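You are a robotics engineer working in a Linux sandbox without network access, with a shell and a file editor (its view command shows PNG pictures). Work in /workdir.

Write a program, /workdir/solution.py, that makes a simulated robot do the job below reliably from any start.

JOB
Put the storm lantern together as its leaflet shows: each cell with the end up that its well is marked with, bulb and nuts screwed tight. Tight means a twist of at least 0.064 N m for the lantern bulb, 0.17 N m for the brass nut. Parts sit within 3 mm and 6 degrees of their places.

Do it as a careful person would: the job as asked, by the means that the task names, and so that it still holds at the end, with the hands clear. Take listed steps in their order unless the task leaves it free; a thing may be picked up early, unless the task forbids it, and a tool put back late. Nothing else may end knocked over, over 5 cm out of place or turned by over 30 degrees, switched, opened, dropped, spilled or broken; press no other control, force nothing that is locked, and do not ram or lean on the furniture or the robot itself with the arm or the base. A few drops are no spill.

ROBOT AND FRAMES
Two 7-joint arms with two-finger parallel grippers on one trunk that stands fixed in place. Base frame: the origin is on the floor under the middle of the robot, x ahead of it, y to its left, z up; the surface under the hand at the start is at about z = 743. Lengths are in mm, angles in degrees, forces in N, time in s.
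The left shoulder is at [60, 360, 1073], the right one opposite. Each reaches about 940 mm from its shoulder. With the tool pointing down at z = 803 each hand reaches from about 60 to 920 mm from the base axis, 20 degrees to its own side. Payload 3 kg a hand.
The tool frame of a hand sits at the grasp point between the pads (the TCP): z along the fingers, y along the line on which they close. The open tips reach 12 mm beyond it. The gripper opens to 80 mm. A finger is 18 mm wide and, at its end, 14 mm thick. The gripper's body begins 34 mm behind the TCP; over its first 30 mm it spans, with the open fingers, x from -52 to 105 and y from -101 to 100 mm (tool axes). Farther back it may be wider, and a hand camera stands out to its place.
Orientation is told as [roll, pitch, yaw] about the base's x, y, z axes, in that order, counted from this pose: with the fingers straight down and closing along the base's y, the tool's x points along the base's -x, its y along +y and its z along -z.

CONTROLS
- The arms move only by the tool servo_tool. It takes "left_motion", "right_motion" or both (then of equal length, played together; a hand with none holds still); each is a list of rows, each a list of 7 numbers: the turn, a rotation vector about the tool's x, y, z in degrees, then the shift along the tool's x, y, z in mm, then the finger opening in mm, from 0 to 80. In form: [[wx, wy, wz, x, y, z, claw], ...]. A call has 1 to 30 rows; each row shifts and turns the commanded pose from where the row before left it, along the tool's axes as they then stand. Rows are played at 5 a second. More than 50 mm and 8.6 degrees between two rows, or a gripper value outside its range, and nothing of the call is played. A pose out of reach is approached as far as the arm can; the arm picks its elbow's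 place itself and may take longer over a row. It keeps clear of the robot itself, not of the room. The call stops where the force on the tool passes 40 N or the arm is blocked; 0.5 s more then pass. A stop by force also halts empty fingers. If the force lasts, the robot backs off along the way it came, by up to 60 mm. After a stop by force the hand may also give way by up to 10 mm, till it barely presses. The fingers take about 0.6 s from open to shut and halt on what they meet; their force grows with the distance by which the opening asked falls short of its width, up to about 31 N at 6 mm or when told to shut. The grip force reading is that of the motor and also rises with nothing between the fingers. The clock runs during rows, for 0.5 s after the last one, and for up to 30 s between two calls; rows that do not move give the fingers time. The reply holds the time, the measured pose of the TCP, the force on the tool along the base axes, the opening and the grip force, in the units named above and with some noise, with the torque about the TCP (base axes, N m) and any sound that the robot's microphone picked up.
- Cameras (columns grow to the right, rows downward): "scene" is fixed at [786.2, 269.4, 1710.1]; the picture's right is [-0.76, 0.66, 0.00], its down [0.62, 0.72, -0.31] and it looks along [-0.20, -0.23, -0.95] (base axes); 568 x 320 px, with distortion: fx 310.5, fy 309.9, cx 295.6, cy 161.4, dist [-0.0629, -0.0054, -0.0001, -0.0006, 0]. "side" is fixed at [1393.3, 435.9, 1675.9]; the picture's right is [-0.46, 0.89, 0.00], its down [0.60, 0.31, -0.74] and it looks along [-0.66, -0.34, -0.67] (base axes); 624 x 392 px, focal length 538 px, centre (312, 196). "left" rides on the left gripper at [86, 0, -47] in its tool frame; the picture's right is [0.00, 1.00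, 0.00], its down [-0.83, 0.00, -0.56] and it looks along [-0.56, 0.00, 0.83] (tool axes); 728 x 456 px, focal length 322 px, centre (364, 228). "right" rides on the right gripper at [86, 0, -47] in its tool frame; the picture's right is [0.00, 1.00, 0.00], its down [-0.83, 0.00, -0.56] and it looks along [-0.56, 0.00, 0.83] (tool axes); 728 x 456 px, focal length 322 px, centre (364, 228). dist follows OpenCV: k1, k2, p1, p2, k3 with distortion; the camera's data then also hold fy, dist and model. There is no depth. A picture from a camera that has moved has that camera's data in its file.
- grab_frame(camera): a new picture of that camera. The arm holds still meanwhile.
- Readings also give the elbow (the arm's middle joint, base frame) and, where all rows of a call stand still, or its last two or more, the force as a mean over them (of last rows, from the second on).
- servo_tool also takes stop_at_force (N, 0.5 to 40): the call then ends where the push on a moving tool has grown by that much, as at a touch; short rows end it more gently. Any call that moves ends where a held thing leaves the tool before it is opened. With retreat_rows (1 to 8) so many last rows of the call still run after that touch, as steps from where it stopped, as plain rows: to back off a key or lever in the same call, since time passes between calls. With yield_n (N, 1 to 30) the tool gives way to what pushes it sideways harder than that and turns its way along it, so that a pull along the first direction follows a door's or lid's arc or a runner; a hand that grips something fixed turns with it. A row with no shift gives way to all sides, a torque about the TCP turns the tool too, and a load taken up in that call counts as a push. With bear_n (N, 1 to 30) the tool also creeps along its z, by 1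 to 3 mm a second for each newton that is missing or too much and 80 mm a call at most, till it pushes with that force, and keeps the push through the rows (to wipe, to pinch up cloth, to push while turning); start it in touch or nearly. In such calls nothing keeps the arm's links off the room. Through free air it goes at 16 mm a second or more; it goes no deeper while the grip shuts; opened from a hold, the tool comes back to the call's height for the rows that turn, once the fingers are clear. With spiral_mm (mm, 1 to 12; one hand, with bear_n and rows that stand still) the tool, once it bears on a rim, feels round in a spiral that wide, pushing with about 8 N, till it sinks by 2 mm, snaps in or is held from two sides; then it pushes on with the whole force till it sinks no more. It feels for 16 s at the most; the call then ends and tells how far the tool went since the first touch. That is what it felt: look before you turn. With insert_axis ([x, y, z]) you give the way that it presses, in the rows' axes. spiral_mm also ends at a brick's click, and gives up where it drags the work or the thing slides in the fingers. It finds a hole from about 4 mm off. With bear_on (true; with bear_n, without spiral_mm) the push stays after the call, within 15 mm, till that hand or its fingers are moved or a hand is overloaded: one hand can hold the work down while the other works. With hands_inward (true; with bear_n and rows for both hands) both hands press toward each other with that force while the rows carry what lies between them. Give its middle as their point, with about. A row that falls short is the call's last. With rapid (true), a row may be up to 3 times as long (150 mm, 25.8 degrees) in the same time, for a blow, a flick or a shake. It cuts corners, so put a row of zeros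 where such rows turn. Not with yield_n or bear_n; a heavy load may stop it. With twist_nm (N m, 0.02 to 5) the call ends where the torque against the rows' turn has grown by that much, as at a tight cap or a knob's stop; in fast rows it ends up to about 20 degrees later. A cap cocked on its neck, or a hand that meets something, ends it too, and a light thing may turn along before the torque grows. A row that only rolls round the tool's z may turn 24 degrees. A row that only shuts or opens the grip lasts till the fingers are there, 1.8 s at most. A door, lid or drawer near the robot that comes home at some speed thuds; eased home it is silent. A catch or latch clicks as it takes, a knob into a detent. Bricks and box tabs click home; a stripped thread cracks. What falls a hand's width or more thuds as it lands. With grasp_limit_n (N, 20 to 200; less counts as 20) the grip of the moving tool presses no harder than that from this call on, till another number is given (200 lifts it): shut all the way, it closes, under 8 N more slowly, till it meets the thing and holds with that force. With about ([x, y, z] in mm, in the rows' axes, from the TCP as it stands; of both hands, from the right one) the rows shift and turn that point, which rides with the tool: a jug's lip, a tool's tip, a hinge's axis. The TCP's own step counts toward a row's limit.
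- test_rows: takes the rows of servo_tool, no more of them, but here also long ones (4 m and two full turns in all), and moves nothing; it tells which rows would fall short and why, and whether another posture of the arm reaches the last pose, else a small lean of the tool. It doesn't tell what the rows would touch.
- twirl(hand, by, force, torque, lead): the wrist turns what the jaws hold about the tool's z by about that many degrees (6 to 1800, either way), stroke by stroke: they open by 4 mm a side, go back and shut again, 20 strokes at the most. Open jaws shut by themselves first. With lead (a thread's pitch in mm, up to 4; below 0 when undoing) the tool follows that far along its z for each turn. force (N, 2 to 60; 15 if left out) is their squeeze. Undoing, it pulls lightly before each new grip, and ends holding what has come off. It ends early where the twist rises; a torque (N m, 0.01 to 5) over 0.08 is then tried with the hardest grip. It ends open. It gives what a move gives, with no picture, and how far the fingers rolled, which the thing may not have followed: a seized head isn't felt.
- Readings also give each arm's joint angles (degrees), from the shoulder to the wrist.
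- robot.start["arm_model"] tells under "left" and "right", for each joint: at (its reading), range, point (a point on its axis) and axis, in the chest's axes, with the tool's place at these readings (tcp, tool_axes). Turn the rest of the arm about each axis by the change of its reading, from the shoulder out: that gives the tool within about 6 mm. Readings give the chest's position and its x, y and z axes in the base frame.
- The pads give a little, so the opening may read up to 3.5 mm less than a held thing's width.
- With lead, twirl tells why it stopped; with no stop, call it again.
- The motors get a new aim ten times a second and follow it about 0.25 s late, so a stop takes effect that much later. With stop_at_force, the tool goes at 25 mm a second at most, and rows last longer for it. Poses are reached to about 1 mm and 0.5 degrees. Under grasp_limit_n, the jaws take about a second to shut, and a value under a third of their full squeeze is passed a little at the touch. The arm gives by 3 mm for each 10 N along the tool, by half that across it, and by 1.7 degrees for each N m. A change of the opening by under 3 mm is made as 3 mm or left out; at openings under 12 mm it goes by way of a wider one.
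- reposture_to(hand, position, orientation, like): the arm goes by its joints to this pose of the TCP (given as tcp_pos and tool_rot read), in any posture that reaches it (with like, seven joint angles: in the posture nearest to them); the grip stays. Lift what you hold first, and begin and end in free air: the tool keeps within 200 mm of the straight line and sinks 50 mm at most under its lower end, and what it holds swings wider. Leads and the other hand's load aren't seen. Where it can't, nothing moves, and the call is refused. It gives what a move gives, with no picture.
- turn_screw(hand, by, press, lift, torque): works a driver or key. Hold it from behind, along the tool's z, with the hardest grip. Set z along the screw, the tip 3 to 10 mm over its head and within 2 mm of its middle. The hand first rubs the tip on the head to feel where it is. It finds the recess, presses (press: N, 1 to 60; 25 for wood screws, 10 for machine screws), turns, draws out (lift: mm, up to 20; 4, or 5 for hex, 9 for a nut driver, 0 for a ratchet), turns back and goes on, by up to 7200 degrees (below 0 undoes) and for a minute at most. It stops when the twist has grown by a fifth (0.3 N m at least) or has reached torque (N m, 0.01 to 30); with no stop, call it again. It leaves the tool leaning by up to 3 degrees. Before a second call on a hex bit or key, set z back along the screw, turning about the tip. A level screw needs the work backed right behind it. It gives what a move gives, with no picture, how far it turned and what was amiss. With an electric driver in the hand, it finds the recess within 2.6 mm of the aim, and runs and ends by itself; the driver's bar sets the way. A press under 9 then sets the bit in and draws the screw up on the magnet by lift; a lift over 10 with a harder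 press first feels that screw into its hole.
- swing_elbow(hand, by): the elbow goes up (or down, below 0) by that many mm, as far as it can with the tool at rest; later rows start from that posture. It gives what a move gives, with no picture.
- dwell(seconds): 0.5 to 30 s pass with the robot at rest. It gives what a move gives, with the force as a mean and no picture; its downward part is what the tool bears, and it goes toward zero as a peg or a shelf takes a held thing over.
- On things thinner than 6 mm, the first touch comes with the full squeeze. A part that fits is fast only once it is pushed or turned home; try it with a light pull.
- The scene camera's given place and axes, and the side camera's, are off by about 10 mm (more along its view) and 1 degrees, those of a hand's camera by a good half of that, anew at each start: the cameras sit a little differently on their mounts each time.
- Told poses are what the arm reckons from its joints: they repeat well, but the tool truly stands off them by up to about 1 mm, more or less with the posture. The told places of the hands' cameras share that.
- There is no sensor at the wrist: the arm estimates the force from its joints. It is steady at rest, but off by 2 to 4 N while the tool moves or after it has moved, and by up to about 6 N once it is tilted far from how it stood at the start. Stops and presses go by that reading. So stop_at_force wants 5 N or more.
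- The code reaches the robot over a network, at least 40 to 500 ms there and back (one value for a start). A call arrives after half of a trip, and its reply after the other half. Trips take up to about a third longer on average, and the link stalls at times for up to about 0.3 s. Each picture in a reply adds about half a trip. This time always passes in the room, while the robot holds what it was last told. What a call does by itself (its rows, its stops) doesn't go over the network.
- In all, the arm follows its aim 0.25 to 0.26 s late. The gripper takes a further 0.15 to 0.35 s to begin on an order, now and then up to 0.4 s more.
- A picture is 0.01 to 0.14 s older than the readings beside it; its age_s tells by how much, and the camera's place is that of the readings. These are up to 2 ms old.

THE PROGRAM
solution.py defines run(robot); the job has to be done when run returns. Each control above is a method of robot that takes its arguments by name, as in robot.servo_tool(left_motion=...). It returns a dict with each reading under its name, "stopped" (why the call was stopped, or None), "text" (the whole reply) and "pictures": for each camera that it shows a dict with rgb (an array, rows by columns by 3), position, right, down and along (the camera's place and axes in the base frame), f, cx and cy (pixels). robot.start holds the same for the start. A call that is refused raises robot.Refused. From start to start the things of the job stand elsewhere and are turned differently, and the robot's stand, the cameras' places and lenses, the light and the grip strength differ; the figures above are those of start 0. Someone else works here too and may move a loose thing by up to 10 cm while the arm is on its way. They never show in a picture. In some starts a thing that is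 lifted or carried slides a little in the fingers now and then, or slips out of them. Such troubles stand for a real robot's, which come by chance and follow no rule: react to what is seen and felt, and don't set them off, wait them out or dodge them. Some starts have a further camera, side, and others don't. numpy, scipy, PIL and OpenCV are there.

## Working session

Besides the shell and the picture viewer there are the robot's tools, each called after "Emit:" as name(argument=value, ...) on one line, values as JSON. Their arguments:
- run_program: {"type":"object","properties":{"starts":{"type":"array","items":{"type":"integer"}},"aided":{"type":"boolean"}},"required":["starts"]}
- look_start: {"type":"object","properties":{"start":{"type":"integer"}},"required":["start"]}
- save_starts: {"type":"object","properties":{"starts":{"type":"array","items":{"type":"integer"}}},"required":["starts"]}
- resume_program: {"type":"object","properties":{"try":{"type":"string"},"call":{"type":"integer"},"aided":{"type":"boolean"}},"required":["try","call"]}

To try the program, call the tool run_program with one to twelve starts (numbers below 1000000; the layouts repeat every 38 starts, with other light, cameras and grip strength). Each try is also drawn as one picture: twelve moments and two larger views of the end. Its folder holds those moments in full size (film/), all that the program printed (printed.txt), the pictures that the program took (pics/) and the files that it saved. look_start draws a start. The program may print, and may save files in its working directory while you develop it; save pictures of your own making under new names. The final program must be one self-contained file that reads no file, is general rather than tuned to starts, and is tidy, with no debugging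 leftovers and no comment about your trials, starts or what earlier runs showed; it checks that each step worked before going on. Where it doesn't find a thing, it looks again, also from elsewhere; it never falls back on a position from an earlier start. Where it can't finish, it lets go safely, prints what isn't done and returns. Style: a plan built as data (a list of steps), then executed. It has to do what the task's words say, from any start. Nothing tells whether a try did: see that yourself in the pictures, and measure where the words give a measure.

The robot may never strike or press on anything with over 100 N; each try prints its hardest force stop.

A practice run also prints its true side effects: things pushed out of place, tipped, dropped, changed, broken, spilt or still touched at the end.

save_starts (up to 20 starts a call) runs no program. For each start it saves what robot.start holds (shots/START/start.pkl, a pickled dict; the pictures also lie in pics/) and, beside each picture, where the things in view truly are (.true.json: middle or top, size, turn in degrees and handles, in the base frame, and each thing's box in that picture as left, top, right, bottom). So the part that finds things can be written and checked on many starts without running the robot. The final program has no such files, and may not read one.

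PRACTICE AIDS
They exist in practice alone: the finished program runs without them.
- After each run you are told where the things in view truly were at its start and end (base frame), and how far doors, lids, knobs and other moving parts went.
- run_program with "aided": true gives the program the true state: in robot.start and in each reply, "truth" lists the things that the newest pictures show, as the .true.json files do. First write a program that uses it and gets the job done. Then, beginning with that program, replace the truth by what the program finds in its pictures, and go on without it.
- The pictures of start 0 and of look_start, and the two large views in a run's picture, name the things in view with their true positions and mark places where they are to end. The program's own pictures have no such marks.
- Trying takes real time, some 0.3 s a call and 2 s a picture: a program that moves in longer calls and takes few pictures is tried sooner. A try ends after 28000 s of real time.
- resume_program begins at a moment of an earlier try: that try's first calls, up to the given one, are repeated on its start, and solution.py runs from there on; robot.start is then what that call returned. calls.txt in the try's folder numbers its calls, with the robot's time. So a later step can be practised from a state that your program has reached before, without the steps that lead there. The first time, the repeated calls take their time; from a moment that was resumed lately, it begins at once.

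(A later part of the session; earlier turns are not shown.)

```bash
cd /workdir/dev; cat p3_arm.py p4_bench.py
```

```text
# ---------------------------------------------------------------- arms

OPEN = 80.0
FINGER_REACH = 12.0
FLIP = np.diag([-1.0, 1.0, -1.0])       # the tool's axes where its told angles are zero
DRAWN_IN = (-35, 0, 118, 0, 97)         # second to sixth joint, with the hand high and near the shoulder
HAND_BOXES = [((-21, -102, -112), (21, 102, -34)),    # body
              ((-52, -16, -83), (-21, 16, -46)),      # box on its back
              ((21, -5, -100), (80, 5, -72)),         # camera stalk
              ((75, -13, -83), (111, 13, -47)),       # camera
              ((-26, -60, -112), (26, 60, -72)),      # shoulder of the body
              ((-32, -32, -112), (32, 32, -88))]      # flange


def told_angles(tool):
    """Roll, pitch and yaw of a tool pose."""
    axes = tool[:3, :3] @ FLIP
    yaw = bearing(axes[:, 0])
    rest = turn(-yaw * Z)[:3, :3] @ axes
    return [bearing((rest[1, 1], -rest[1, 2])), bearing((rest[0, 0], -rest[2, 0])), yaw]


def finger_boxes(opening):
    boxes = []
    for side in (1, -1):
        for half_x, inner, outer, back, front in ((9, 0, 14.5, -8, FINGER_REACH), (10.5, 8, 26, -34, -8)):
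            ys = sorted([side * (opening / 2 + inner), side * (opening / 2 + outer)])
            boxes.append(((-half_x, ys[0], back), (half_x, ys[1], front)))
    return boxes


def hand_gap(tool, boxes, points):
    """Least distance, up to 40 mm, from the hand's boxes and its wrist to any of the points."""
    local = apply(inverse(tool), points)
    low, high = np.array(HAND_BOXES + boxes, float).transpose(1, 0, 2)
    local = local[(local[:, 2] < high[:, 2].max() + 40) & (np.abs(local) < (150, 150, 300)).all(axis=1)]
    if not len(local):
        return 40.0
    outside = np.maximum(np.maximum(low[:, None] - local, local - high[:, None]), 0)
    gap = np.sqrt(np.einsum('bij,bij->bi', outside, outside).min())
    wrist = np.hypot(np.maximum(np.hypot(local[:, 0], local[:, 1]) - 45, 0), np.maximum(local[:, 2] + 110, 0))
    return float(min(gap, wrist.min(), 40.0))


def box_corners(box, margin=0.0):
    ends = np.add(box, [[-margin], [margin]])
    return np.array([(x, y, z) for x in ends[:, 0] for y in ends[:, 1] for z in ends[:, 2]])


def hand_corners(tool, boxes):
    return apply(tool, np.concatenate([box_corners(box) for box in HAND_BOXES + boxes]))


def wrist_underside(tool):
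    ball = unit([-Z] + [heading(angle) - 0.6 * Z for angle in range(0, 360, 45)])
    return np.concatenate(apply(tool, [(0, 0, -170), (0, 0, -245)])[:, None] + 62 * ball)


@lru_cache
def hand_shape(opening):
    return Shape(*[Body([(0.5, low[2]), (0.5, high[2])], at=np.add(low, high)[:2] / 2,
                        core=np.subtract(high, low)[:2] / 2) for low, high in HAND_BOXES + finger_boxes(opening)])


def segment_gap(a, b, points):
    along = np.clip((points - a) @ (b - a) / ((b - a) @ (b - a)), 0, 1)
    return float(np.linalg.norm(points - a - along[:, None] * (b - a), axis=1).min())


class Trouble(Exception):
    """A step did not work out; the message says what was seen or felt."""


class Arm:
    """One arm: its kinematics, its moves and its camera."""

    def __init__(self, robot, side):
        self.robot, self.side = robot, side
        model = robot.start['arm_model'][side]
        chest = np.eye(4)
        chest[:3, :3] = np.array(robot.start['chest axes']).T
        chest[:3, 3] = robot.start['chest position']
        self.rest_joints = np.array(model['at'], float)
        self.limits = np.array(model['range'], float)
        self.points = apply(chest, model['point'])
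        self.axes = unit(np.array(model['axis']) @ chest[:3, :3].T)
        self.rest_tool = shift(apply(chest, model['tcp']))
        self.rest_tool[:3, :3] = Rotation.from_matrix(chest[:3, :3] @ np.array(model['tool_axes']).T).as_matrix()
        self.roll_sign = np.sign(self.axes[6] @ self.rest_tool[:3, 2])
        self.shoulder = self.points[0]
        self.mount_error = np.zeros(6)
        self.opening = OPEN
        self.held = None        # the part in the fingers
        self.hold = None        # its pose in the tool frame
        self.held_width = 0.0
        self.take(robot.start)
        self.aim = self.tool

    # -- readings

    def take(self, reply):
        self.reply = reply
        self.tool = shift(reply[self.side + '_tcp_pos'])
        angles = Rotation.from_euler('xyz', reply[self.side + '_tool_rot'], degrees=True)
        self.tool[:3, :3] = angles.as_matrix() @ FLIP
        self.joints = np.array(reply[self.side + '_joint angles'], float)
        self.width = reply[self.side + '_grip_width']
        self.force = np.array(reply[self.side + '_contact_force'], float)
        self.torque = np.array(reply[self.side + '_wrist_torque'], float)
        if self.held:
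            self.held.pose = self.tool @ self.hold

    def boxes(self):
        """The fingers, and what they hold, as boxes in the tool frame."""
        if not self.held:
            return finger_boxes(self.opening)
        cloud = apply(self.hold, self.held.kind.shape.cloud)
        return finger_boxes(self.width) + [(cloud.min(axis=0), cloud.max(axis=0))]

    def look(self):
        picture = self.robot.grab_frame(camera=self.side)['pictures'][self.side]
        return View(self, picture)

    # -- kinematics

    def forward(self, joints):
        chain, points, axes = np.eye(4), [], []
        for point, axis, angle in zip(self.points, self.axes, joints - self.rest_joints):
            points.append(chain[:3, :3] @ point + chain[:3, 3])
            axes.append(chain[:3, :3] @ axis)
            joint = turn(axis * angle)
            joint[:3, 3] = point - joint[:3, :3] @ point
            chain = chain @ joint
        return chain @ self.rest_tool, np.array(points), np.array(axes)

    def posture(self, tool):
        """Joint angles that reach the pose with the elbow up and room to spare, or None."""
        if np.linalg.norm(tool[:3, 3] - 207 * tool[:3, 2] - self.shoulder) > 805:
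            return None
        first = self.axes[0][2] * bearing(tool[:3, 3] - 207 * tool[:3, 2] - self.shoulder)
        joints = np.array([first, 15, 0, 110, 0, 60, 0.0])
        joints[6] = self.roll_sign * bearing((inverse(self.forward(joints)[0]) @ tool)[:3, 0])
        for _ in range(30):
            now, points, axes = self.forward(joints)
            error = np.r_[(tool[:3, 3] - now[:3, 3]) / 300, now[:3, :3] @ np.radians(turn_between(now, tool))]
            if np.linalg.norm(error) < 0.002:
                break
            jacobian = np.r_[np.cross(axes, now[:3, 3] - points).T / 300, axes.T]
            jacobian[:, 2] = 0
            step = np.degrees(jacobian.T @ np.linalg.solve(jacobian @ jacobian.T + 1e-3 * np.eye(6), error))
            joints = joints + step * min(1, 30 / np.abs(step).max())
            joints[3] = max(joints[3], 31)
        else:
            return None
        middle = self.limits[6].mean()
        joints[6] = middle + wrap(joints[6] - middle)
        return joints if self.joint_room(joints) > 2 else None

    def joint_room(self, joints):
        return float(np.minimum(joints - self.limits[:, 0], self.limits[:, 1] - joints).min())

    def roll_room(self, joints):
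        """How far the wrist can still roll clockwise."""
        return float(np.max(self.roll_sign * (self.limits[6] - joints[6])))

    def link_gap(self, joints, points):
        """Least distance to any of the points from the forearm, from its bulge on the inner side and from the wrist."""
        tool, at, axes = self.forward(joints)
        bulge = at[4] - np.sign(self.shoulder[1]) * 82 * axes[5]
        rods = (at[3], at[4], 65), (bulge + 0.5 * (at[3] - at[4]), bulge, 58), (at[4], apply(tool, (0, 0, -207)), 58)
        return min(segment_gap(a, b, points) - radius for a, b, radius in rods)

    def drawn_in(self, joints, share):
        """The posture with the hand drawn in and up by that share, facing the same way."""
        return joints + share * (np.r_[joints[0], DRAWN_IN, joints[6]] - joints)

    # -- moves

    def rows(self, way, step, swing):
        rows, pose = [], self.aim
        for goal in way:
            rotation, offset = turn_between(pose, goal).round(4), (goal[:3, 3] - pose[:3, 3]).round(4)
            pace = swing if rotation[:2].any() or offset.any() else 2.6 * swing
            count = max(1, int(np.ceil(max(np.linalg.norm(offset) / step, np.linalg.norm(rotation) / pace))))
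            for _ in range(count):
                along = pose[:3, :3].T @ offset / count
                rows.append([float(v) for v in (*rotation / count, *along, self.opening)])
                pose = pose @ shift(along) @ turn(rotation / count)
        return rows

    def play(self, rows, **options):
        """Send rows; returns why they were stopped, or None."""
        for first in range(0, len(rows), 30):
            self.take(self.robot.servo_tool(**{self.side + '_motion': rows[first:first + 30]}, **options))
            if self.reply['stopped']:
                break
        return self.reply['stopped']

    def at(self, pose):
        return distance(self.tool, pose) < 0.9 and np.linalg.norm(turn_between(self.tool, pose)) < 0.7

    def follow(self, way, step=30.0, swing=8.0, **options):
        """Go through the poses in straight lines; returns why it was stopped, or None."""
        stopped = self.play(self.rows(way, step, swing) + [[0.0] * 6 + [self.opening]], **options)
        self.aim = way[-1] if self.at(way[-1]) and not stopped else self.tool
        return stopped

    def move(self, *way, step=30.0, **options):
        """A move that has to arrive."""
        for _ in range(3):
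            stopped = self.follow(way, step, **options)
            if stopped:
                raise Trouble(f'the {self.side} arm {stopped}')
            if self.at(way[-1]):
                return
            way = way[-1:]
        DEBUG('short', self.side, (way[-1] - self.tool)[:3, 3], turn_between(self.tool, way[-1]), self.joints, self.posture(way[-1]), self.reply['text'].split('chest axes')[1][50:])
        if distance(self.tool, way[-1]) > 3:
            raise Trouble(f'the {self.side} arm falls short of its goal')

    def creep(self, *way):
        """A slow move among things, which ends at a touch."""
        self.move(*way, step=5.0, stop_at_force=9)

    def hop(self, joints, goal, splits=2):
        """One move by the joints; if the robot finds no way, it is made in halves."""
        try:
            self.take(self.robot.reposture_to(hand=self.side, position=goal[:3, 3].tolist(),
                                              orientation=told_angles(goal), like=joints.tolist()))
        except self.robot.Refused:
            DEBUG('refused', self.joints, joints)
            if not splits:
                raise
            halfway = (self.joints + joints) / 2
            self.hop(halfway, self.forward(halfway)[0], splits - 1)
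            self.hop(joints, goal, splits - 1)
        self.aim = self.tool
        if self.reply['stopped']:
            raise Trouble(f"the {self.side} arm {self.reply['stopped']}")

    def swing(self, postures, goal):
        """Go through the postures by the joints, in hops short enough to stay near straight, and end at the pose."""
        hops = []
        for a, b in zip(postures, postures[1:]):
            if np.abs(b - a).max() > 0.5:
                trace = [self.forward(joints)[0] for joints in np.linspace(a, b, 7)]
                count = int(max(sum(map(distance, trace, trace[1:])) / 480, np.abs(b - a).max() / 160)) + 1
                hops += list(np.linspace(a, b, count + 1)[1:])
        for joints in hops[:-1]:
            self.hop(joints, self.forward(joints)[0])
        self.hop(postures[-1], goal)

    def grip(self, opening):
        self.opening = float(np.clip(opening, 0, OPEN))
        self.play([[0.0] * 6 + [self.opening]])


# ---------------------------------------------------------------- the bench

SURVEY_SPOTS = [(330, 130), (560, 130), (790, 130), (790, -60), (560, -60), (330, -60), (480, -230), (760, -230)]
TABLE_MIDDLE = (580, -40)
SURROUNDINGS = (30, 210, 280, 300), (0, 285, 285, 380)      # so far beyond the parts, things may stand so high
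GAZE = unit((-0.56, 0.0, 0.83))
HIGH = TABLE + ROD_TOP + 22     # what is carried above this clears the rods
LOOKOUT = 105.0                 # from a grasp back to where the part is looked at first


def ring(middle):
    return [middle + 45 * heading(angle) for angle in (0, 120, 240)]


def sag(poses):
    """How far a way dips under the lower of its ends."""
    return min(poses[0][2, 3], poses[-1][2, 3]) - min(pose[2, 3] for pose in poses)


class Bench:
    """What is known of the things on the table, and how to get about among them."""

    def __init__(self, robot):
        self.robot = robot
        self.arms = [Arm(robot, 'left'), Arm(robot, 'right')]
        self.base = None
        self.home = None        # the base's pose as it was found
        self.lantern_lost = False
        self.least_match = 0.4  # share of the lantern's lines that a picture has to show
        self.parts = []
        self.border = ConvexHull(np.multiply(CORNERS, (290, 135)) + TABLE_MIDDLE).equations
        self.marks = []
        self.bumps = []         # tool poses at which a hand met something unforeseen

    def other(self, arm):
        return self.arms[1 - self.arms.index(arm)]

    def standing(self, *but):
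        """The base and the parts that are not in a hand."""
        skipped = [*but, *(arm.held for arm in self.arms)]
        return [part for part in [self.base, *self.parts] if part and part not in skipped]

    def obstacles(self, *but):
        return np.concatenate([part.cloud for part in self.standing(*but)] + [np.zeros((1, 3))])

    def lantern(self):
        return [part for part in self.standing() if part.placed]

    def near(self, point, *but):
        return [part.thing for part in self.standing(*but) if np.linalg.norm(part.middle - point) < 250]

    def move_base(self, motion):
        for part in self.lantern():
            part.pose = motion @ part.pose

    # -- room to move

    def outside(self, points):
        """How far the points lie beyond the patch of the table that the parts were found on."""
        return (points[:, :2] @ self.border[:, :2].T + self.border[:, 2]).max(axis=1)

    def overhang(self, tool, boxes):
        """How deep the hand or the wrist reaches into the unknown: a slope that rises round where the parts lie."""
        points = np.concatenate([hand_corners(tool, boxes), wrist_underside(tool)])
        return float(max(0, (np.interp(self.outside(points), *SURROUNDINGS) + TABLE - points[:, 2]).max()))

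    def gap(self, arm, joints, points):
        """Room that the arm has in a posture, from the table and from the points."""
        tool, boxes = arm.forward(joints)[0], arm.boxes()
        return min(hand_corners(tool, boxes)[:, 2].min() - TABLE, hand_gap(tool, boxes, points), arm.link_gap(joints, points))

    def raised(self, arm, tool):
        """The pose, lifted as far as the arm can to bring the hand and its load above the rods and the unknown."""
        need = max(HIGH - hand_corners(tool, arm.boxes())[:, 2].min(), self.overhang(tool, arm.boxes()))
        lifts = [moved(tool, lift * Z) for lift in np.arange(need, 0, -15)]
        return next((pose for pose in lifts if arm.posture(pose) is not None), tool)

    def rise(self, arm):
        top = self.raised(arm, arm.aim)
        stopped = distance(top, arm.aim) > 3 and arm.follow([top])
        if stopped:
            raise Trouble(f'the {arm.side} arm {stopped}')

    def crossing(self, arm, start, end):
        """Postures that lead from start to end, with the hand drawn in as far as it takes to clear everything."""
        other = self.other(arm)
        points = np.concatenate([self.obstacles()[::2], apply(other.tool, hand_shape(OPEN).cloud[::9])])

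        def overhang(joints):
            return self.overhang(arm.forward(joints)[0], arm.boxes())
        room = min(18, self.gap(arm, start, points), self.gap(arm, end, points)) - 2
        depth = max(overhang(start), overhang(end)) + 5
        for share in (0, 0.2, 0.4, 0.7, 1):
            way = [start, arm.drawn_in(start, share), arm.drawn_in(end, share), end]
            legs = [np.linspace(a, b, int(np.linalg.norm((b - a) / (2, 2, 3, 2, 4, 4, 8))) + 2) for a, b in zip(way, way[1:])]
            if (all(self.gap(arm, joints, points) >= room and overhang(joints) <= depth for leg in legs for joints in leg)
                    and all(sag([arm.forward(joints)[0] for joints in leg]) < 35 for leg in legs)):
                return way
        raise Trouble(f'no clear way for the {arm.side} arm')

    def travel(self, arm, goal):
        """Go up, across by the joints, and slowly down to the goal."""
        above = self.raised(arm, goal)
        end = arm.posture(above)
        if end is None:
            raise Trouble(f'the {arm.side} arm cannot reach its goal')
        self.rise(arm)
        arm.swing(self.crossing(arm, arm.joints, end), above)
        DEBUG('went', arm.side, arm.joints.round().astype(int).tolist(), P(arm.tool), distance(arm.tool, above))
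        if above is not goal:
            arm.creep(goal)

    def rest_pose(self, arm):
        return shift(370, np.sign(arm.shoulder[1]) * 400, 1230) @ downward(0)

    def parked(self, arm):
        return distance(arm.tool, self.rest_pose(arm)) < 10

    def park(self, arm):
        if not self.parked(arm):
            self.travel(arm, self.rest_pose(arm))

    def go(self, arm, goal):
        """Travel with the other arm out of the way."""
        self.park(self.other(arm))
        self.travel(arm, goal)

    def go_over(self, arm, goal):
        self.go(arm, self.raised(arm, goal))

    # -- looking

    def viewpoint(self, arm, target, yaw, lean, reach, floor):
        """A pose with the target in the middle of the picture and the whole hand above `floor`, or None."""
        outward = bearing(target - arm.shoulder)
        for extra in (0, 12, 24, 36, 48):
            pose = turn(-extra * heading(outward + 90)) @ downward(yaw, lean)
            pose = moved(pose, target - apply(pose, CAMERA + reach * GAZE))
            gaze = pose[:3, :3] @ GAZE
            pose = moved(pose, gaze / gaze[2] * max(0, floor - hand_corners(pose, arm.boxes())[:, 2].min()))
            if gaze[2] < -0.5 and arm.posture(pose) is not None and arm.posture(moved(pose, 40 * Z)) is not None:
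                return pose
        return None

    def look_down(self, arm, spot, yaw=0.0):
        """A wide picture of the table round a spot, if the arm can take one."""
        pose = self.viewpoint(arm, np.r_[spot[:2], TABLE], yaw, -30, 300, TABLE + 270)
        if pose is None:
            return []
        self.go_over(arm, pose)
        return [arm.look()]

    def look_round(self, middle, spots, yaw):
        """Wide pictures of the spots, taken by the nearer of the free hands where it can."""
        arms = sorted((arm for arm in self.arms if not arm.held), key=lambda arm: np.linalg.norm(arm.shoulder[:2] - middle[:2]))
        spots = np.clip(np.array(spots)[:, :2], np.min(SURVEY_SPOTS, axis=0), np.add(np.max(SURVEY_SPOTS, axis=0), 60))
        return [view for spot in spots for view in self.look_down(arms[0], spot, yaw) or self.look_down(arms[-1], spot, yaw)]

    def set_up_camera(self, arm, views):
        """Look at the base from all round and learn from it how the camera sits."""
        side, target = np.sign(arm.shoulder[1]), apply(self.base.pose, (0, 0, 57))
        outward, views = bearing(target - arm.shoulder), list(views)
        for stations in (((85, 0, 240), (40, 10, 250), (0, -25, 250), (-45, 0, 330), (-95, 0, 240)),
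                         ((-70, -15, 280), (-20, 5, 260), (20, -10, 300), (65, -15, 280))):
            for yaw, lean, reach in stations:
                pose = self.viewpoint(arm, target, outward + side * yaw, lean, reach, TABLE + ROD_TOP + 25)
                if pose is not None:
                    self.go_over(arm, pose)
                    views.append(arm.look())
            pose, agreement = calibrate(arm, self.base.pose, views)
            if agreement > 0.75:
                self.base.pose = pose
                return views
        raise Trouble(f'the {arm.side} camera does not show the base clearly')

    def sweep(self):
        """Wide pictures of the whole table, by camera; sights the base in them."""
        views = {arm: [] for arm in self.arms}
        for yaw in (0, 50):
            for arm, spots in zip(self.arms, (SURVEY_SPOTS[:5], SURVEY_SPOTS[3:])):
                for spot in spots:
                    for view in self.look_down(arm, spot, yaw * np.sign(arm.shoulder[1])):
                        views[arm].append(view)
                        seen = None if self.base else sight_base(view, spot, 260, np.arange(0, 90, 6))
                        if seen is not None:
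                            self.base = Part(KINDS['base'], upright(seen, TABLE), placed=True)
            if self.base:
                return views
        raise Trouble('the base is not in sight')

    def survey(self):
        """Find the base, set up both cameras on it, find the parts and read the marks of the wells."""
        self.base, self.parts = None, []
        wide = self.sweep()
        views = [view for arm in self.arms[::-1] for view in self.set_up_camera(arm, wide[arm])]
        survey, kinds = Survey(views, TABLE_MIDDLE, 440), list(KINDS.values())[1:]
        for kind in kinds:
            self.parts += survey.find(kind, kind.tilts[:1], kind.count, self.standing())
        DEBUG('survey', P(self.base.pose), [(p.kind.name[-4:], round(p.score, 2), p.sights) for p in self.parts])
        self.marks = [self.read_mark(corner, views) for corner in CORNERS]
        for part in [part for part in self.parts if part.sights < 2 or part.score < part.kind.least_score + 0.12]:
            if not self.verify(part, self.standing(part), views):
                self.parts.remove(part)
        for kind in kinds:
            while kind.holds and sum(part.kind is kind for part in self.parts) < kind.count:
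                self.parts.append(self.search(kind, views=views))
        self.border, self.home = ConvexHull(self.obstacles()[:-1, :2]).equations, upright(self.base.pose, TABLE)
        DEBUG('survey', self.marks, [(p.kind.name[-4:], P(p.pose)) for p in self.parts])

    def read_mark(self, corner, views):
        """+1 or -1: the sign printed beside the well in that corner."""
        spots = np.array([(0, 3), (0, -3), (3, 0), (-3, 0), (4, 4), (-4, -4), (4, -4), (-4, 4)])
        spots = apply(self.base.pose, np.c_[spots + np.multiply(corner, 40), np.full(len(spots), DECK)])
        upright = level = 0.0
        for view in views:
            if np.linalg.norm(view.camera[:3, 3] - spots[0]) < 330 and view.shows(spots, [self.base.thing]).all():
                light = view.sample(view.project(spots))[:, 0]
                light = light - np.median(light[4:])
                upright, level = upright + light[:2].mean(), level + light[2:4].mean()
        return 1 if upright > 0.55 * level else -1

    def sight_lantern(self, views, load=None):
        """Refit the lantern, as far as it is built, to pictures in which the hand may hold a load."""
        was = self.base.pose
        self.move_base(upright(self.base.pose, TABLE) @ inverse(self.base.pose))
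        firm = [part for part in self.lantern() if not part.kind.round]
        for view in views:
            view.blockers = [(load.kind.shape, view.tool @ view.arm.hold)] if load else []
        best, motion = 0.0, None
        for reach in (4, 11):
            change, score = fit([part.thing for part in firm], views, self.base.pose, (0.15, 0.15, 2, 3, 3, 0.7),
                                self.near(self.base.middle, *firm), reach)
            best, motion = (score, change) if score > best + 0.03 else (best, motion)
            if best > 0.55:
                break
        for view in views:
            view.blockers = []
        self.lantern_lost = best < self.least_match
        if self.lantern_lost:
            DEBUG('lantern lost', best)
            raise Trouble('the lantern does not show where it stood')
        self.move_base(motion)
        DEBUG('lantern', (inverse(was) @ self.base.pose)[:3, 3], P(self.base.pose), best, reach)

    def seek_lantern(self):
        """Find the lantern anew by its topmost firm part."""
        middle, firm = self.base.middle, [part for part in self.lantern() if not part.kind.round]
        top = max(firm, key=lambda part: part.pose[2, 3])
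        views = self.look_round(middle, ring(middle), 0)
        views = [view for view in views if view.arm is views[0].arm]
        yaws, fits = bearing(top.pose[:3, 0]) + np.arange(-84, 85, 6), []
        for pose in Survey(views, middle, 200).candidates(top.kind.shape, shift(0, 0, top.pose[2, 3] - TABLE), yaws, 3):
            for spin in (0, 90, -90):
                guess = pose @ turn(spin * Z) @ inverse(top.pose)
                change, score = fit([(part.kind.shape, guess @ part.pose) for part in firm], views,
                                    guess @ self.base.pose, (0.15, 0.15, 5, 5, 5, 1), reach=8)
                fits += [(score, change @ guess)] if guess[0, 0] > 0 else []
        score, motion = max(fits, key=lambda pair: pair[0], default=(0, None))
        DEBUG('seek lantern', score, motion is not None and P(motion @ self.base.pose))
        if score < 0.45:
            raise Trouble('the lantern is not in sight')
        if distance(motion @ self.base.pose, self.base.pose) < 3:
            self.least_match = 0.28
        self.move_base(motion)
        self.lantern_lost = False

    def confirm(self, part, views):
        """Refit a loose part to new pictures; returns whether they, and the newest of them, show it where it was."""
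        was, known = part.pose, self.standing(part)
        if all(rate(part, some, known) > part.kind.least_score for some in [views[-1:], views][:len(views)]):
            return True
        DEBUG('not confirmed', part.kind.name, P(was), P(part.pose), part.score)
        part.pose = was
        return False

    def verify(self, part, known, views):
        """Take new pictures of a part's place, which are added to the views; returns whether it shows in them."""
        closer = self.look_round(part.middle, ring(part.middle)[1:], 15)
        views += closer
        there = bool(closer) and rate(part, closer, known) > part.kind.least_score
        DEBUG('verify', part.kind.name, P(part.pose), part.score, part.sights)
        return there

    def search(self, kind, last=None, views=()):
        """Find a part that is none of the known ones: round its last place, then all over the table."""
        rounds = [(np.array(TABLE_MIDDLE), SURVEY_SPOTS, 440, yaw) for yaw in (25, -25)]
        if last is not None:
            rounds.insert(0, (last, ring(last), 230, 0))
        views, known = list(views), self.standing()
        for middle, spots, half, yaw in rounds:
            views += self.look_round(middle, spots, yaw)
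            for part in Survey(views, middle, half).find(kind, kind.tilts, 2, known):
                DEBUG('search', kind.name, half, P(part.pose), part.score, part.sights)
                if self.verify(part, known, views):
                    return part
        raise Trouble(f'the {kind.name} is not in sight')

    def seek(self, part, views=()):
        """Find a part that is not where it was; it is forgotten if that fails."""
        if part is self.base:
            self.seek_lantern()
        else:
            self.parts.remove(part)
            self.parts.append(self.search(part.kind, part.middle, views))
```

```bash
cd /workdir/dev; cat p5_plan.py p6_hands.py
```

```text
# ---------------------------------------------------------------- choosing grips

PASSING = 100.0                 # how far back a hand starts and ends when a part is passed on


@dataclass
class Grasp:
    arm: Arm
    hold: np.ndarray            # the part's pose in the tool frame
    width: float
    opening: float
    cost: float


@dataclass
class Route:
    """How a part gets into the hand that puts it in: straight, or by way of the other hand or the table."""
    part: Part
    grasp: Grasp                # None where the part is in a hand already
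    cost: float = 0.0
    take: np.ndarray = None     # the other hand's hold
    lay: np.ndarray = None      # where the part is put down to be taken anew


def levelled(pose):
    """The pose of a round part, spun so that its y axis is level."""
    return pose @ turn(bearing(-pose[2, :2] if np.hypot(*pose[2, :2]) > 0.03 else pose[0, :2]) * Z)


def strain(arm, tool, joints):
    """Cost of a posture near the end of the arm's reach or of a joint's range."""
    stretch = np.linalg.norm(tool[:3, 3] - 207 * tool[:3, 2] - arm.shoulder)
    return 0.004 * stretch + 0.12 * max(0, stretch - 755) + 0.25 * max(0, 30 - arm.joint_room(joints))


class Planner:
    """Chooses grips and tool poses that keep the hands clear of everything else."""

    def __init__(self, bench):
        self.bench = bench

    def grasps(self, arm, part, options):
        """Which of the (hold, width) options the arm can take the part with where it lies, the best first."""
        points, own = self.bench.obstacles(part), part.cloud
        close = points[np.linalg.norm(points - part.middle, axis=1) < 260]
        pose = levelled(part.pose) if part.kind.round else part.pose
        found = [self.rate_grasp(arm, part, pose @ inverse(hold), width, points, close, own) for hold, width in options]
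        return sorted(filter(None, found), key=lambda grasp: grasp.cost)

    def all_grasps(self, part):
        return [grasp for arm in self.bench.arms for grasp in self.grasps(arm, part, part.kind.holds)]

    def rate_grasp(self, arm, part, tool, width, points, close, own):
        lean = angle_between(tool[:3, 2], -Z)
        if lean > 57 or abs(tool[2, 1]) > 0.3:
            return None
        opening = min(OPEN, width + 16)
        sink = max(0, TABLE + 1.5 - hand_corners(tool, finger_boxes(opening))[:, 2].min())
        tool = tool @ shift(0, 0, sink / tool[2, 2])
        joints = arm.posture(tool) if sink < 6 else None
        if joints is None or hand_gap(tool, finger_boxes(opening), own) < 0.8:
            return None
        way = [tool, tool @ shift(0, 0, -30), tool @ shift(0, 0, -65), tool @ shift(0, 0, -LOOKOUT),
               moved(tool, 50 * Z), moved(tool @ shift(0, 0, -LOOKOUT), 60 * Z)]
        gap = min(hand_gap(pose, finger_boxes(opening), close) for pose in way)
        if gap < 6:
            opening -= 8
            gap = min(hand_gap(pose, finger_boxes(opening), close) for pose in way) - 1
        headroom = min(arm.link_gap(joints, points + back * tool[:3, 2]) for back in (0, 50, LOOKOUT))
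        if gap < 1.5 or headroom < 3 or arm.posture(at_height(tool, TABLE + 240)) is None:
            return None
        sight = segment_gap(apply(way[1], CAMERA), part.middle, close) if len(close) else 40
        bumps = sum(distance(tool, bump) < 130 and np.linalg.norm(turn_between(tool, bump)) < 28 for bump in self.bench.bumps)
        cost = (0.15 * lean + max(0, 14 - gap) + 0.6 * max(0, 25 - headroom) + 0.4 * max(0, 20 - sight) + 25 * bumps
                + strain(arm, tool, joints) + 0.2 * self.bench.overhang(tool, finger_boxes(opening)))
        return Grasp(arm, inverse(tool) @ part.pose, width, opening, cost)

    def seating(self, arm, hold, width, place):
        """(cost, spin about the seat's axis, height above the seat to let go at), or None."""
        base, kind, points = self.bench.base.pose, place.kind, self.bench.obstacles(place.part)
        seat, drops = base @ place.seat, place.drops
        points = points[(np.linalg.norm(points[:, :2] - seat[:2, 3], axis=1) < 170) & (points[:, 2] > TABLE + DECK - 4)]
        local = apply(inverse(base), points)
        rods = (local[:, 2] > DECK + 10) & (np.hypot(np.abs(local[:, 0]) - ROD_X, local[:, 1]) < 4)
        rods &= np.linalg.norm(points[:, :2] - seat[:2, 3], axis=1) > 5
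        boxes, best = finger_boxes(width + 7), None
        over = max(place.entry + place.looks[0][1] + 3, HIGH + 3 - apply(seat, kind.shape.cloud)[:, 2].min())
        spins = range(0, 360, 5 if kind.round else 180)
        if place.thread:
            spins = place.thread.stroke / 2 - bearing(inverse(hold)[:3, 0]) + np.array([0, 180])
        for spin in spins:
            tool = seat @ turn(spin * Z) @ inverse(hold)
            joints = arm.posture(tool)
            if joints is None or arm.posture(moved(tool, over * Z)) is None:
                continue
            cost = strain(arm, tool, joints)
            if place.thread:
                cost += 0.2 * max(0, place.thread.stroke + 60 - arm.roll_room(joints))
            room = min(hand_gap(moved(tool, rise * Z), boxes, points[rods]) for rise in range(drops[-1], 130, 25))
            for drop in drops[::-1]:
                pose = moved(tool, drop * Z)
                room = min(room, hand_gap(pose, boxes, points[rods]))
                if room < 3.5 or hand_gap(pose, boxes, points[~rods & (local[:, 2] < 150 if place.thread else True)]) < 1.3:
                    break
                option = cost + 0.3 * drop + max(0, 11 - room), spin, drop
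                best = min(option, best or option)
        return best

    def pairings(self, giver, give, take, width, least=0.3):
        """Tool poses (giver's, taker's) that pass a part from one hold to the other above the origin; best first."""
        taker, boxes, options, pairs = self.bench.other(giver), finger_boxes(width + 16), [], []
        hand = hand_shape(round(width) + 16).cloud
        for spin in range(0, 360, 90):
            across = spun_like(take, np.eye(4)) @ turn(spin * Z) @ inverse(spun_like(give, np.eye(4)))
            room = min(hand_gap(pose, boxes, hand) for pose in (across, inverse(across)))
            for swing, lean, roll in product((65, 90, 115), (45, 62, 76, 90), range(0, 360, 30)) if room > least else ():
                pose = turn(-np.sign(taker.shoulder[1]) * swing * Z) @ turn((180 - lean) * Y) @ turn(roll * Z)
                pair = pose @ across, pose
                depth = -min(hand_corners(tool, boxes)[:, 2].min() for tool in pair)
                slant = max(angle_between(tool[:3, 2], -Z) for tool in pair)
                options.append((0.1 * (depth + slant) + 0.5 * max(0, 8 - room) + 4 * abs(across[1, 1]), pair))
        for cost, pair in sorted(options, key=lambda option: option[0])[:60]:
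            tools = [moved(tool, (520, 0, TABLE + 170)) for tool in pair]
            postures = [arm.posture(tool) for arm, tool in zip((giver, taker), tools)]
            if all(joints is not None for joints in postures):
                pairs.append((cost + sum(map(strain, (giver, taker), tools, postures)), pair))
        return [pair for _, pair in sorted(pairs, key=lambda option: option[0])]

    def meeting(self, giver, take):
        """Tool poses (giver's, taker's) for passing the held part on, low over a free piece of the table; or None."""
        bench, arms = self.bench, (giver, self.bench.other(giver))
        points, boxes = bench.obstacles()[::2], finger_boxes(giver.width + 16)
        pairs = self.pairings(giver, giver.hold, take, giver.width)[:8]

        def cost(spot):
            to_lantern, to_middle = (np.linalg.norm(spot[:2] - at[:2]) for at in (bench.base.middle, np.array((540, 20))))
            return spot[2] + 2 * max(0, 150 - to_lantern) + 0.3 * to_middle

        def clear(arm, tool):
            if bench.overhang(tool, boxes) or hand_gap(tool, boxes, points) < 22:
                return False
            joints = arm.posture(tool)
            return joints is not None and arm.joint_room(joints) > 8 and arm.link_gap(joints, points) > 20
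        spots = np.mgrid[420:700:45, -90:120:40, TABLE + 90:TABLE + 480:30].reshape(3, -1).T
        for spot, pair in product(sorted(spots, key=cost), pairs):
            if all(clear(arm, moved(tool, spot) @ shift(0, 0, -back)) for back in (PASSING, 0, 50) for arm, tool in zip(arms, pair)):
                return [moved(tool, spot) for tool in pair]
        return None

    def route(self, part, place):
        """The cheapest way to get the part into a hand that can seat it, without putting it down, or None."""
        kind, routes = part.kind, []
        straight = place.straight_holds()
        final, width = straight[0]
        for arm in self.bench.arms:
            if not kind.round:
                for grasp in self.grasps(arm, part, straight):
                    seating = self.seating(arm, grasp.hold, width, place)
                    routes += [Route(part, grasp, grasp.cost + seating[0])] if seating else []
                continue
            seating = self.seating(arm, final, width, place)
            if not seating:
                continue
            routes += [Route(part, grasp, grasp.cost + seating[0]) for grasp in self.grasps(arm, part, straight)[:1]]
            if part.pose[2, 2] * place.seat[2, 2] < 0.5:
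                routes += self.passing_routes(self.bench.other(arm), part, final, width, seating[0])
        return min(routes, key=lambda route: route.cost, default=None)

    def passing_routes(self, giver, part, take, width, cost):
        """The best route by which the giver picks the part and passes it on; hands that meet in a V can do so low."""
        def total(grasp):
            return cost + grasp.cost + 0.3 * angle_between(grasp.hold[:3, :3] @ take[2, :3], Z) - 30
        tried = []
        for grasp in sorted(self.grasps(giver, part, [option for option in part.kind.holds if option[1] == width]), key=total):
            sort = np.round(inverse(grasp.hold)[2, [0, 2, 3]] * (5, 5, 0.2)).tolist()
            if sort not in tried and self.pairings(giver, grasp.hold, take, width, 3):
                return [Route(part, grasp, total(grasp), take=take)]
            tried.append(sort)
        return []

    def spots(self, part):
        """Free places on the table for a part, the handiest first."""
        bench, radius = self.bench, np.hypot(*(part.cloud - part.middle)[:, :2].T).max() * (1 if part.kind.round else 0.72)
        points = bench.obstacles(part)[:-1, :2]
        grid = np.mgrid[200:950:20, -450:350:20].reshape(2, -1).T
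        inside = -bench.outside(grid) - radius
        room = cKDTree(points).query(grid)[0] - radius
        reach = np.sort([np.linalg.norm(grid - arm.shoulder[:2], axis=1) for arm in bench.arms], axis=0)
        cost = (0.5 * np.maximum(0, 50 - room) + 0.3 * np.maximum(0, 25 - inside) + 0.2 * np.maximum(0, reach[0] - 730)
                + 0.1 * np.maximum(0, reach[1] - 740) + 0.01 * np.linalg.norm(grid - part.middle[:2], axis=1))
        order = [k for k in np.argsort(cost) if room[k] > 12 and inside[k] > max(-30, 15 - radius)]
        chosen = []
        for spot in grid[order]:
            if all(np.linalg.norm(spot - other) > 45 for other in chosen):
                chosen.append(spot)
        return chosen[:8]

    def lay_down(self, arm, part, hold, width, wanted):
        """A pose on the table for the part, held like this, at which `wanted()` comes true; or None."""
        points = self.bench.obstacles(part)
        others = cKDTree(points[:, :2])
        for tilt, spot in product(part.kind.tilts, self.spots(part)):
            options = []
            for yaw in range(0, 360, 30):
                pose = shift(spot, TABLE) @ turn(yaw * Z) @ part.kind.resting(tilt)
                pose = pose @ turn(-bearing(hold[2, :2]) * Z) if tilt % 180 else pose
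                with part.supposed_at(pose):
                    room = others.query(part.cloud[::4, :2])[0].min()
                    grasp = room > 10 and self.rate_grasp(arm, part, pose @ inverse(hold), width, points, points, part.cloud)
                options += [(grasp.cost + 0.3 * max(0, 25 - room), pose)] if grasp else []
            for _, pose in sorted(options, key=lambda option: option[0])[:4]:
                with part.supposed_at(pose):
                    if wanted():
                        return pose
        return None

    def shifting(self, part, wanted):
        """A route that lays the part elsewhere on the table, so that `wanted()` comes true; or None."""
        grasps = [grasp for arm in self.bench.arms for grasp in self.grasps(arm, part, part.kind.holds)[:2]]
        for grasp in sorted(grasps, key=lambda grasp: grasp.cost):
            lay = self.lay_down(grasp.arm, part, grasp.hold, grasp.width, wanted)
            if lay is not None:
                return Route(part, grasp, grasp.cost, lay=lay)
        return None

    def next_route(self, parts, place):
        """How to go on with getting one of the parts to the seat: straight, by the table, or by making room."""
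        routes = list(filter(None, (self.route(part, place) for part in parts)))
        routes = routes or list(filter(None, (self.shifting(part, lambda: self.route(part, place)) for part in parts)))
        if routes:
            return min(routes, key=lambda route: route.cost)
        pairs = [(np.linalg.norm(part.middle - other.middle), part, other)
                 for part in parts if not self.all_grasps(part) for other in self.bench.standing(*parts) if not other.placed]
        for _, part, other in sorted(pairs, key=lambda pair: pair[0])[:3]:
            route = self.shifting(other, lambda: self.all_grasps(part))
            if route:
                return route
        return None

    def onward(self, arm, place):
        """How to go on with a part that is in a hand already."""
        part, (final, width) = arm.held, place.straight_holds()[0]
        if part.kind is place.kind:
            if arm.hold[2, 2] * place.seat[2, 2] < -0.9 and self.seating(arm, arm.hold, arm.width, place):
                return Route(part, None)
            if (part.kind.round and abs(arm.width - width) < 4 and self.pairings(arm, arm.hold, final, width)
                    and self.seating(self.bench.other(arm), final, width, place)):
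                return Route(part, None, take=final)
        return Route(part, None, lay=self.anywhere(arm))

    def anywhere(self, arm):
        """A pose on the table for the held part: at rest if the hand can lay it so, else as it hangs."""
        part = arm.held
        pose = self.lay_down(arm, part, arm.hold, arm.width, lambda: True)
        if pose is None:
            points, boxes = self.bench.obstacles(), arm.boxes()
            down = TABLE + 2 - hand_corners(arm.tool, boxes)[:, 2].min()
            steps = [np.r_[spot - part.middle[:2], down] for spot in self.spots(part)]
            pose = moved(part.pose, max(steps, key=lambda step: hand_gap(moved(arm.tool, step), boxes, points)))
        return pose

    # -- making room

    def hidden(self, part):
        """Whether the lantern, built where it was found, would keep both hands from a loose part."""
        bench, loose = self.bench, self.bench.parts
        bench.parts = [Part(KINDS[name], bench.home @ shift(0, 0, z)) for name, z in (('globe', GLOBE_SEAT), ('hood', HOOD_SEAT))]
        with bench.base.supposed_at(bench.home):
            hidden = not any(self.grasps(arm, part, part.kind.holds) for arm in bench.arms)
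        bench.parts = loose
        return hidden

    def slide(self, start, fars, yaws, cost, wanted):
        """(grasp, goal) for sliding the base to the cheapest pose round `start` at which `wanted()` comes true; or None."""
        bench, base, options = self.bench, self.bench.base, []
        others, outline = cKDTree(bench.obstacles(base)[:, :2]), BASE.cloud[::7]
        for far, way, yaw in product(fars, range(0, 360, 15), yaws):
            goal = moved(start, far * heading(way)) @ turn(yaw * Z)
            room = min(others.query(apply(between(base.pose, goal, share), outline)[:, :2])[0].min() for share in (0.3, 0.6, 1))
            if room > 6 and bench.outside(goal[None, :3, 3]) < -30:
                options.append((cost(goal) + 0.5 * max(0, 16 - room), goal))
        grasps = sorted(self.all_grasps(base), key=lambda grasp: grasp.cost)
        for _, goal in sorted(options, key=lambda option: option[0])[:12]:
            with base.supposed_at(goal):
                able = [grasp for grasp in grasps if self.grasps(grasp.arm, base, [(grasp.hold, grasp.width)])]
                if able and wanted():
                    return able[0], goal
        return None

    def slide_aside(self, part):
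        """A slide of the base out of the way to a part, or None."""
        base = self.bench.base
        with base.supposed_at(moved(base.pose, -500 * Z)):
            tools = [(grasp.arm, part.pose @ inverse(grasp.hold)) for grasp in self.all_grasps(part)]
        reaches = [(arm, tool, arm.posture(tool)) for arm, tool in tools]

        def cost(goal):
            points = apply(goal, BASE.cloud[::4])
            room = max(min(hand_gap(tool, finger_boxes(OPEN), points), arm.link_gap(joints, points)) for arm, tool, joints in reaches)
            return 0.05 * distance(goal, base.pose) - min(room, 25)
        return self.slide(base.pose, (44, 70, 100), (-60, -25, 0, 25, 60), cost, lambda: self.all_grasps(part)) if reaches else None

    def slide_home(self):
        """A slide of the base to near where it was found, with both rods in an arm's reach; None if it stands so."""
        bench = self.bench

        def cost(goal):
            rods = apply(goal, [(ROD_X, 0, 0), (-ROD_X, 0, 0), (0, 35, 0), (0, -35, 0)])[:, :2]
            stretch = min(np.linalg.norm(rods - arm.shoulder[:2], axis=1).max() for arm in bench.arms)
            return max(0, stretch - 785) + 0.02 * (distance(goal, bench.home) + abs(turn_between(bench.home, goal)[2]))
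        if cost(bench.base.pose) < 0.5:
            return None
        return self.slide(bench.home, (5, 20, 32, 42), (-14, 0, 12, 24), cost, lambda: True)

# ---------------------------------------------------------------- handling parts

class Hands:
    """Takes parts up, passes them from hand to hand and puts them down."""

    def __init__(self, bench):
        self.bench, self.planner = bench, Planner(bench)

    def shut_on(self, arm, kind, width):
        arm.grip(0)
        found = arm.width
        if not -5 < found - width < 3:
            arm.grip(width + 12)
            raise Trouble(f'the fingers shut to {found:.0f} mm where the {kind.name} should be')

    def close_on(self, arm, part, width):
        self.shut_on(arm, part.kind, width)
        DEBUG('closed', part.kind.name, arm.width, arm.reply[arm.side + '_finger_force'], arm.force)
        arm.held, arm.hold, arm.held_width = part, inverse(arm.tool) @ part.pose, arm.width

    def let_go(self, arm, room):
        arm.held = None
        arm.grip(arm.width + room)

    def withdraw(self, arm, back=30.0):
        stopped = arm.follow([arm.aim @ shift(0, 0, -back)], step=15)
        if stopped:
            raise Trouble(f'the {arm.side} arm {stopped}')
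        self.bench.rise(arm)

    def close_in(self, part, grasp):
        """Bring the open fingers round a part on the table; returns False where it turns out to lie elsewhere."""
        bench, arm, planned, views = self.bench, grasp.arm, part.pose, []

        def tool(back):
            return part.pose @ inverse(grasp.hold) @ shift(0, 0, -back)

        def creep(*backs):
            try:
                arm.creep(*map(tool, backs))
            except Trouble:
                bench.bumps.append(tool(0))
                raise
        arm.grip(grasp.opening)
        bench.go_over(arm, tool(LOOKOUT))
        for way in ((LOOKOUT, 40), (30, 0)):
            views.append(arm.look())
            there = bench.confirm(part, views)
            DEBUG('pick look', part.kind.name, P(part.pose), part.score)
            if not there or distance(planned, part.pose) > 4:
                self.withdraw(arm, 0)
                if not there:
                    bench.seek(part, views[-1:])
                return False
            creep(*way)
        return True

    def pick(self, part, grasp):
        """Take a part from the table; returns whether it lay there."""
        if not self.close_in(part, grasp):
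            return False
        arm = grasp.arm
        self.close_on(arm, part, grasp.width)
        arm.move(moved(arm.aim, 45 * Z), step=15)
        self.regard(arm, arm.look())
        return True

    def slide_base(self, grasp, goal):
        """Take the empty base by two of its wells and slide it over the table."""
        arm, base = grasp.arm, self.bench.base
        if not self.close_in(base, grasp):
            return
        self.shut_on(arm, base.kind, grasp.width)
        hold = inverse(arm.aim) @ upright(base.pose, TABLE)
        try:
            arm.move(moved(arm.aim, 2 * Z), moved(goal, 2 * Z) @ inverse(hold), goal @ inverse(hold), step=5)
        finally:
            base.pose = arm.tool @ hold
            arm.grip(grasp.opening)
        self.withdraw(arm)
        self.bench.sight_lantern([arm.look()])

    def regard(self, arm, view):
        """Measure in a picture how the part sits in the fingers."""
        part = arm.held
        for reach, slack in ((6, 1), (24, 3)):
            spread = slack * np.array([1.0, 3.0, 1.5, 2.0, 0.4, 1.0])
            motion, score = fit([(part.kind.shape, view.tool @ arm.hold)], [view], view.tool, spread, reach=reach)
            change = inverse(view.tool) @ motion @ view.tool
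            DEBUG('regard', part.kind.name, change[:3, 3], turn_between(np.eye(4), change), score)
            if score > part.kind.least_score:
                arm.hold = spun_like(change @ arm.hold, arm.hold) if part.kind.round else change @ arm.hold
                part.pose = arm.tool @ arm.hold
                return
        raise Trouble(f'it does not show how the {part.kind.name} sits in the fingers')

    def pass_on(self, giver, take):
        """Pass the held part to the other hand; returns that arm."""
        bench, part, taker = self.bench, giver.held, self.bench.other(giver)
        poses = self.planner.meeting(giver, take)
        if not poses:
            raise Trouble(f'the {part.kind.name} cannot be passed on as it is held')
        DEBUG('meeting', P(poses[0]), P(poses[1]))
        bench.go(giver, poses[0])
        self.regard(giver, giver.look())
        hold, seen, views = spun_like(take, inverse(poses[1]) @ part.pose), part.pose, []
        taker.grip(giver.width + 16)
        bench.travel(taker, seen @ inverse(hold) @ shift(0, 0, -PASSING))
        for back in (75, 30):
            taker.creep(seen @ inverse(hold) @ shift(0, 0, -back))
            views.append(taker.look())
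            motion, score = fit([(part.kind.shape, seen)], views, taker.tool, (1, 1, 0, 2, 2, 2),
                                [(hand_shape(round(giver.width)), giver.tool)], reach=8)
            DEBUG('pass', (inverse(taker.tool) @ motion @ taker.tool)[:3, :3] @ Z, (motion @ seen - seen)[:3, 3], score)
            seen = spun_like(motion @ seen, seen)
        if score < part.kind.least_score:
            raise Trouble(f'the {taker.side} hand does not see the {part.kind.name} in the other hand')
        taker.creep(seen @ inverse(hold))
        part.pose = seen
        self.close_on(taker, part, giver.width)
        self.let_go(giver, 16)
        giver.move(giver.aim @ shift(0, 0, -PASSING), step=20)
        self.regard(taker, taker.look())
        return taker

    def put_down(self, arm, pose):
        """Set the held part on the table."""
        part = arm.held

        def tool(rise):
            return moved(pose, rise * Z) @ inverse(arm.hold)
        self.bench.go(arm, tool(30))
        self.regard(arm, arm.look())
        arm.creep(tool(8))
        arm.follow([tool(-2)], step=1.5, stop_at_force=6)
        self.let_go(arm, 12)
        part.pose = pose
        self.withdraw(arm)

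    def fetch(self, place):
        """Get a part for the place into a hand that can seat it; returns that arm."""
        bench, kind = self.bench, place.kind
        for _ in range(7):
            arm = next((arm for arm in bench.arms if arm.held), None)
            if arm:
                route = self.planner.onward(arm, place)
            else:
                if all(part.placed for part in bench.parts if part.kind is kind):
                    bench.parts.append(bench.search(kind))
                route = self.planner.next_route([part for part in bench.parts if part.kind is kind and not part.placed], place)
                if not route:
                    raise Trouble(f'no hand can get at the {kind.name}')
                arm = route.grasp.arm
                DEBUG('route', route.part.kind.name, arm.side, P(route.part.pose), route.cost, route.grasp.width, route.take is not None, route.lay is not None)
                if not self.pick(route.part, route.grasp):
                    continue
            if route.lay is None:
                return arm if route.take is None else self.pass_on(arm, route.take)
            self.put_down(arm, route.lay)
        raise Trouble(f'no hand can bring the {kind.name} to its place')

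    def back_off(self):
        """Take both hands clear of whatever they are at; returns the parts that have left the fingers."""
        bench, lost, reply = self.bench, [], self.bench.robot.dwell(seconds=1)
        for arm in bench.arms:
            arm.take(reply)
            arm.aim = arm.tool
            if arm.held and arm.width < arm.held_width - 4:
                lost.append(arm.held)
                arm.held = None
        for arm in sorted(bench.arms, key=lambda arm: bool(arm.held)):
            if distance(arm.tool, bench.other(arm).tool) < PASSING - 10:
                self.withdraw(arm, PASSING)
            elif not bench.parked(arm):
                self.withdraw(arm, 0 if arm.held else 30)
        return lost

    def empty(self):
        for arm in self.bench.arms:
            if arm.held:
                self.put_down(arm, self.planner.anywhere(arm))

    def retire(self):
        """Put down what is held, and park both arms."""
        self.back_off()
        self.empty()
        for arm in self.bench.arms:
            self.bench.park(arm)
```

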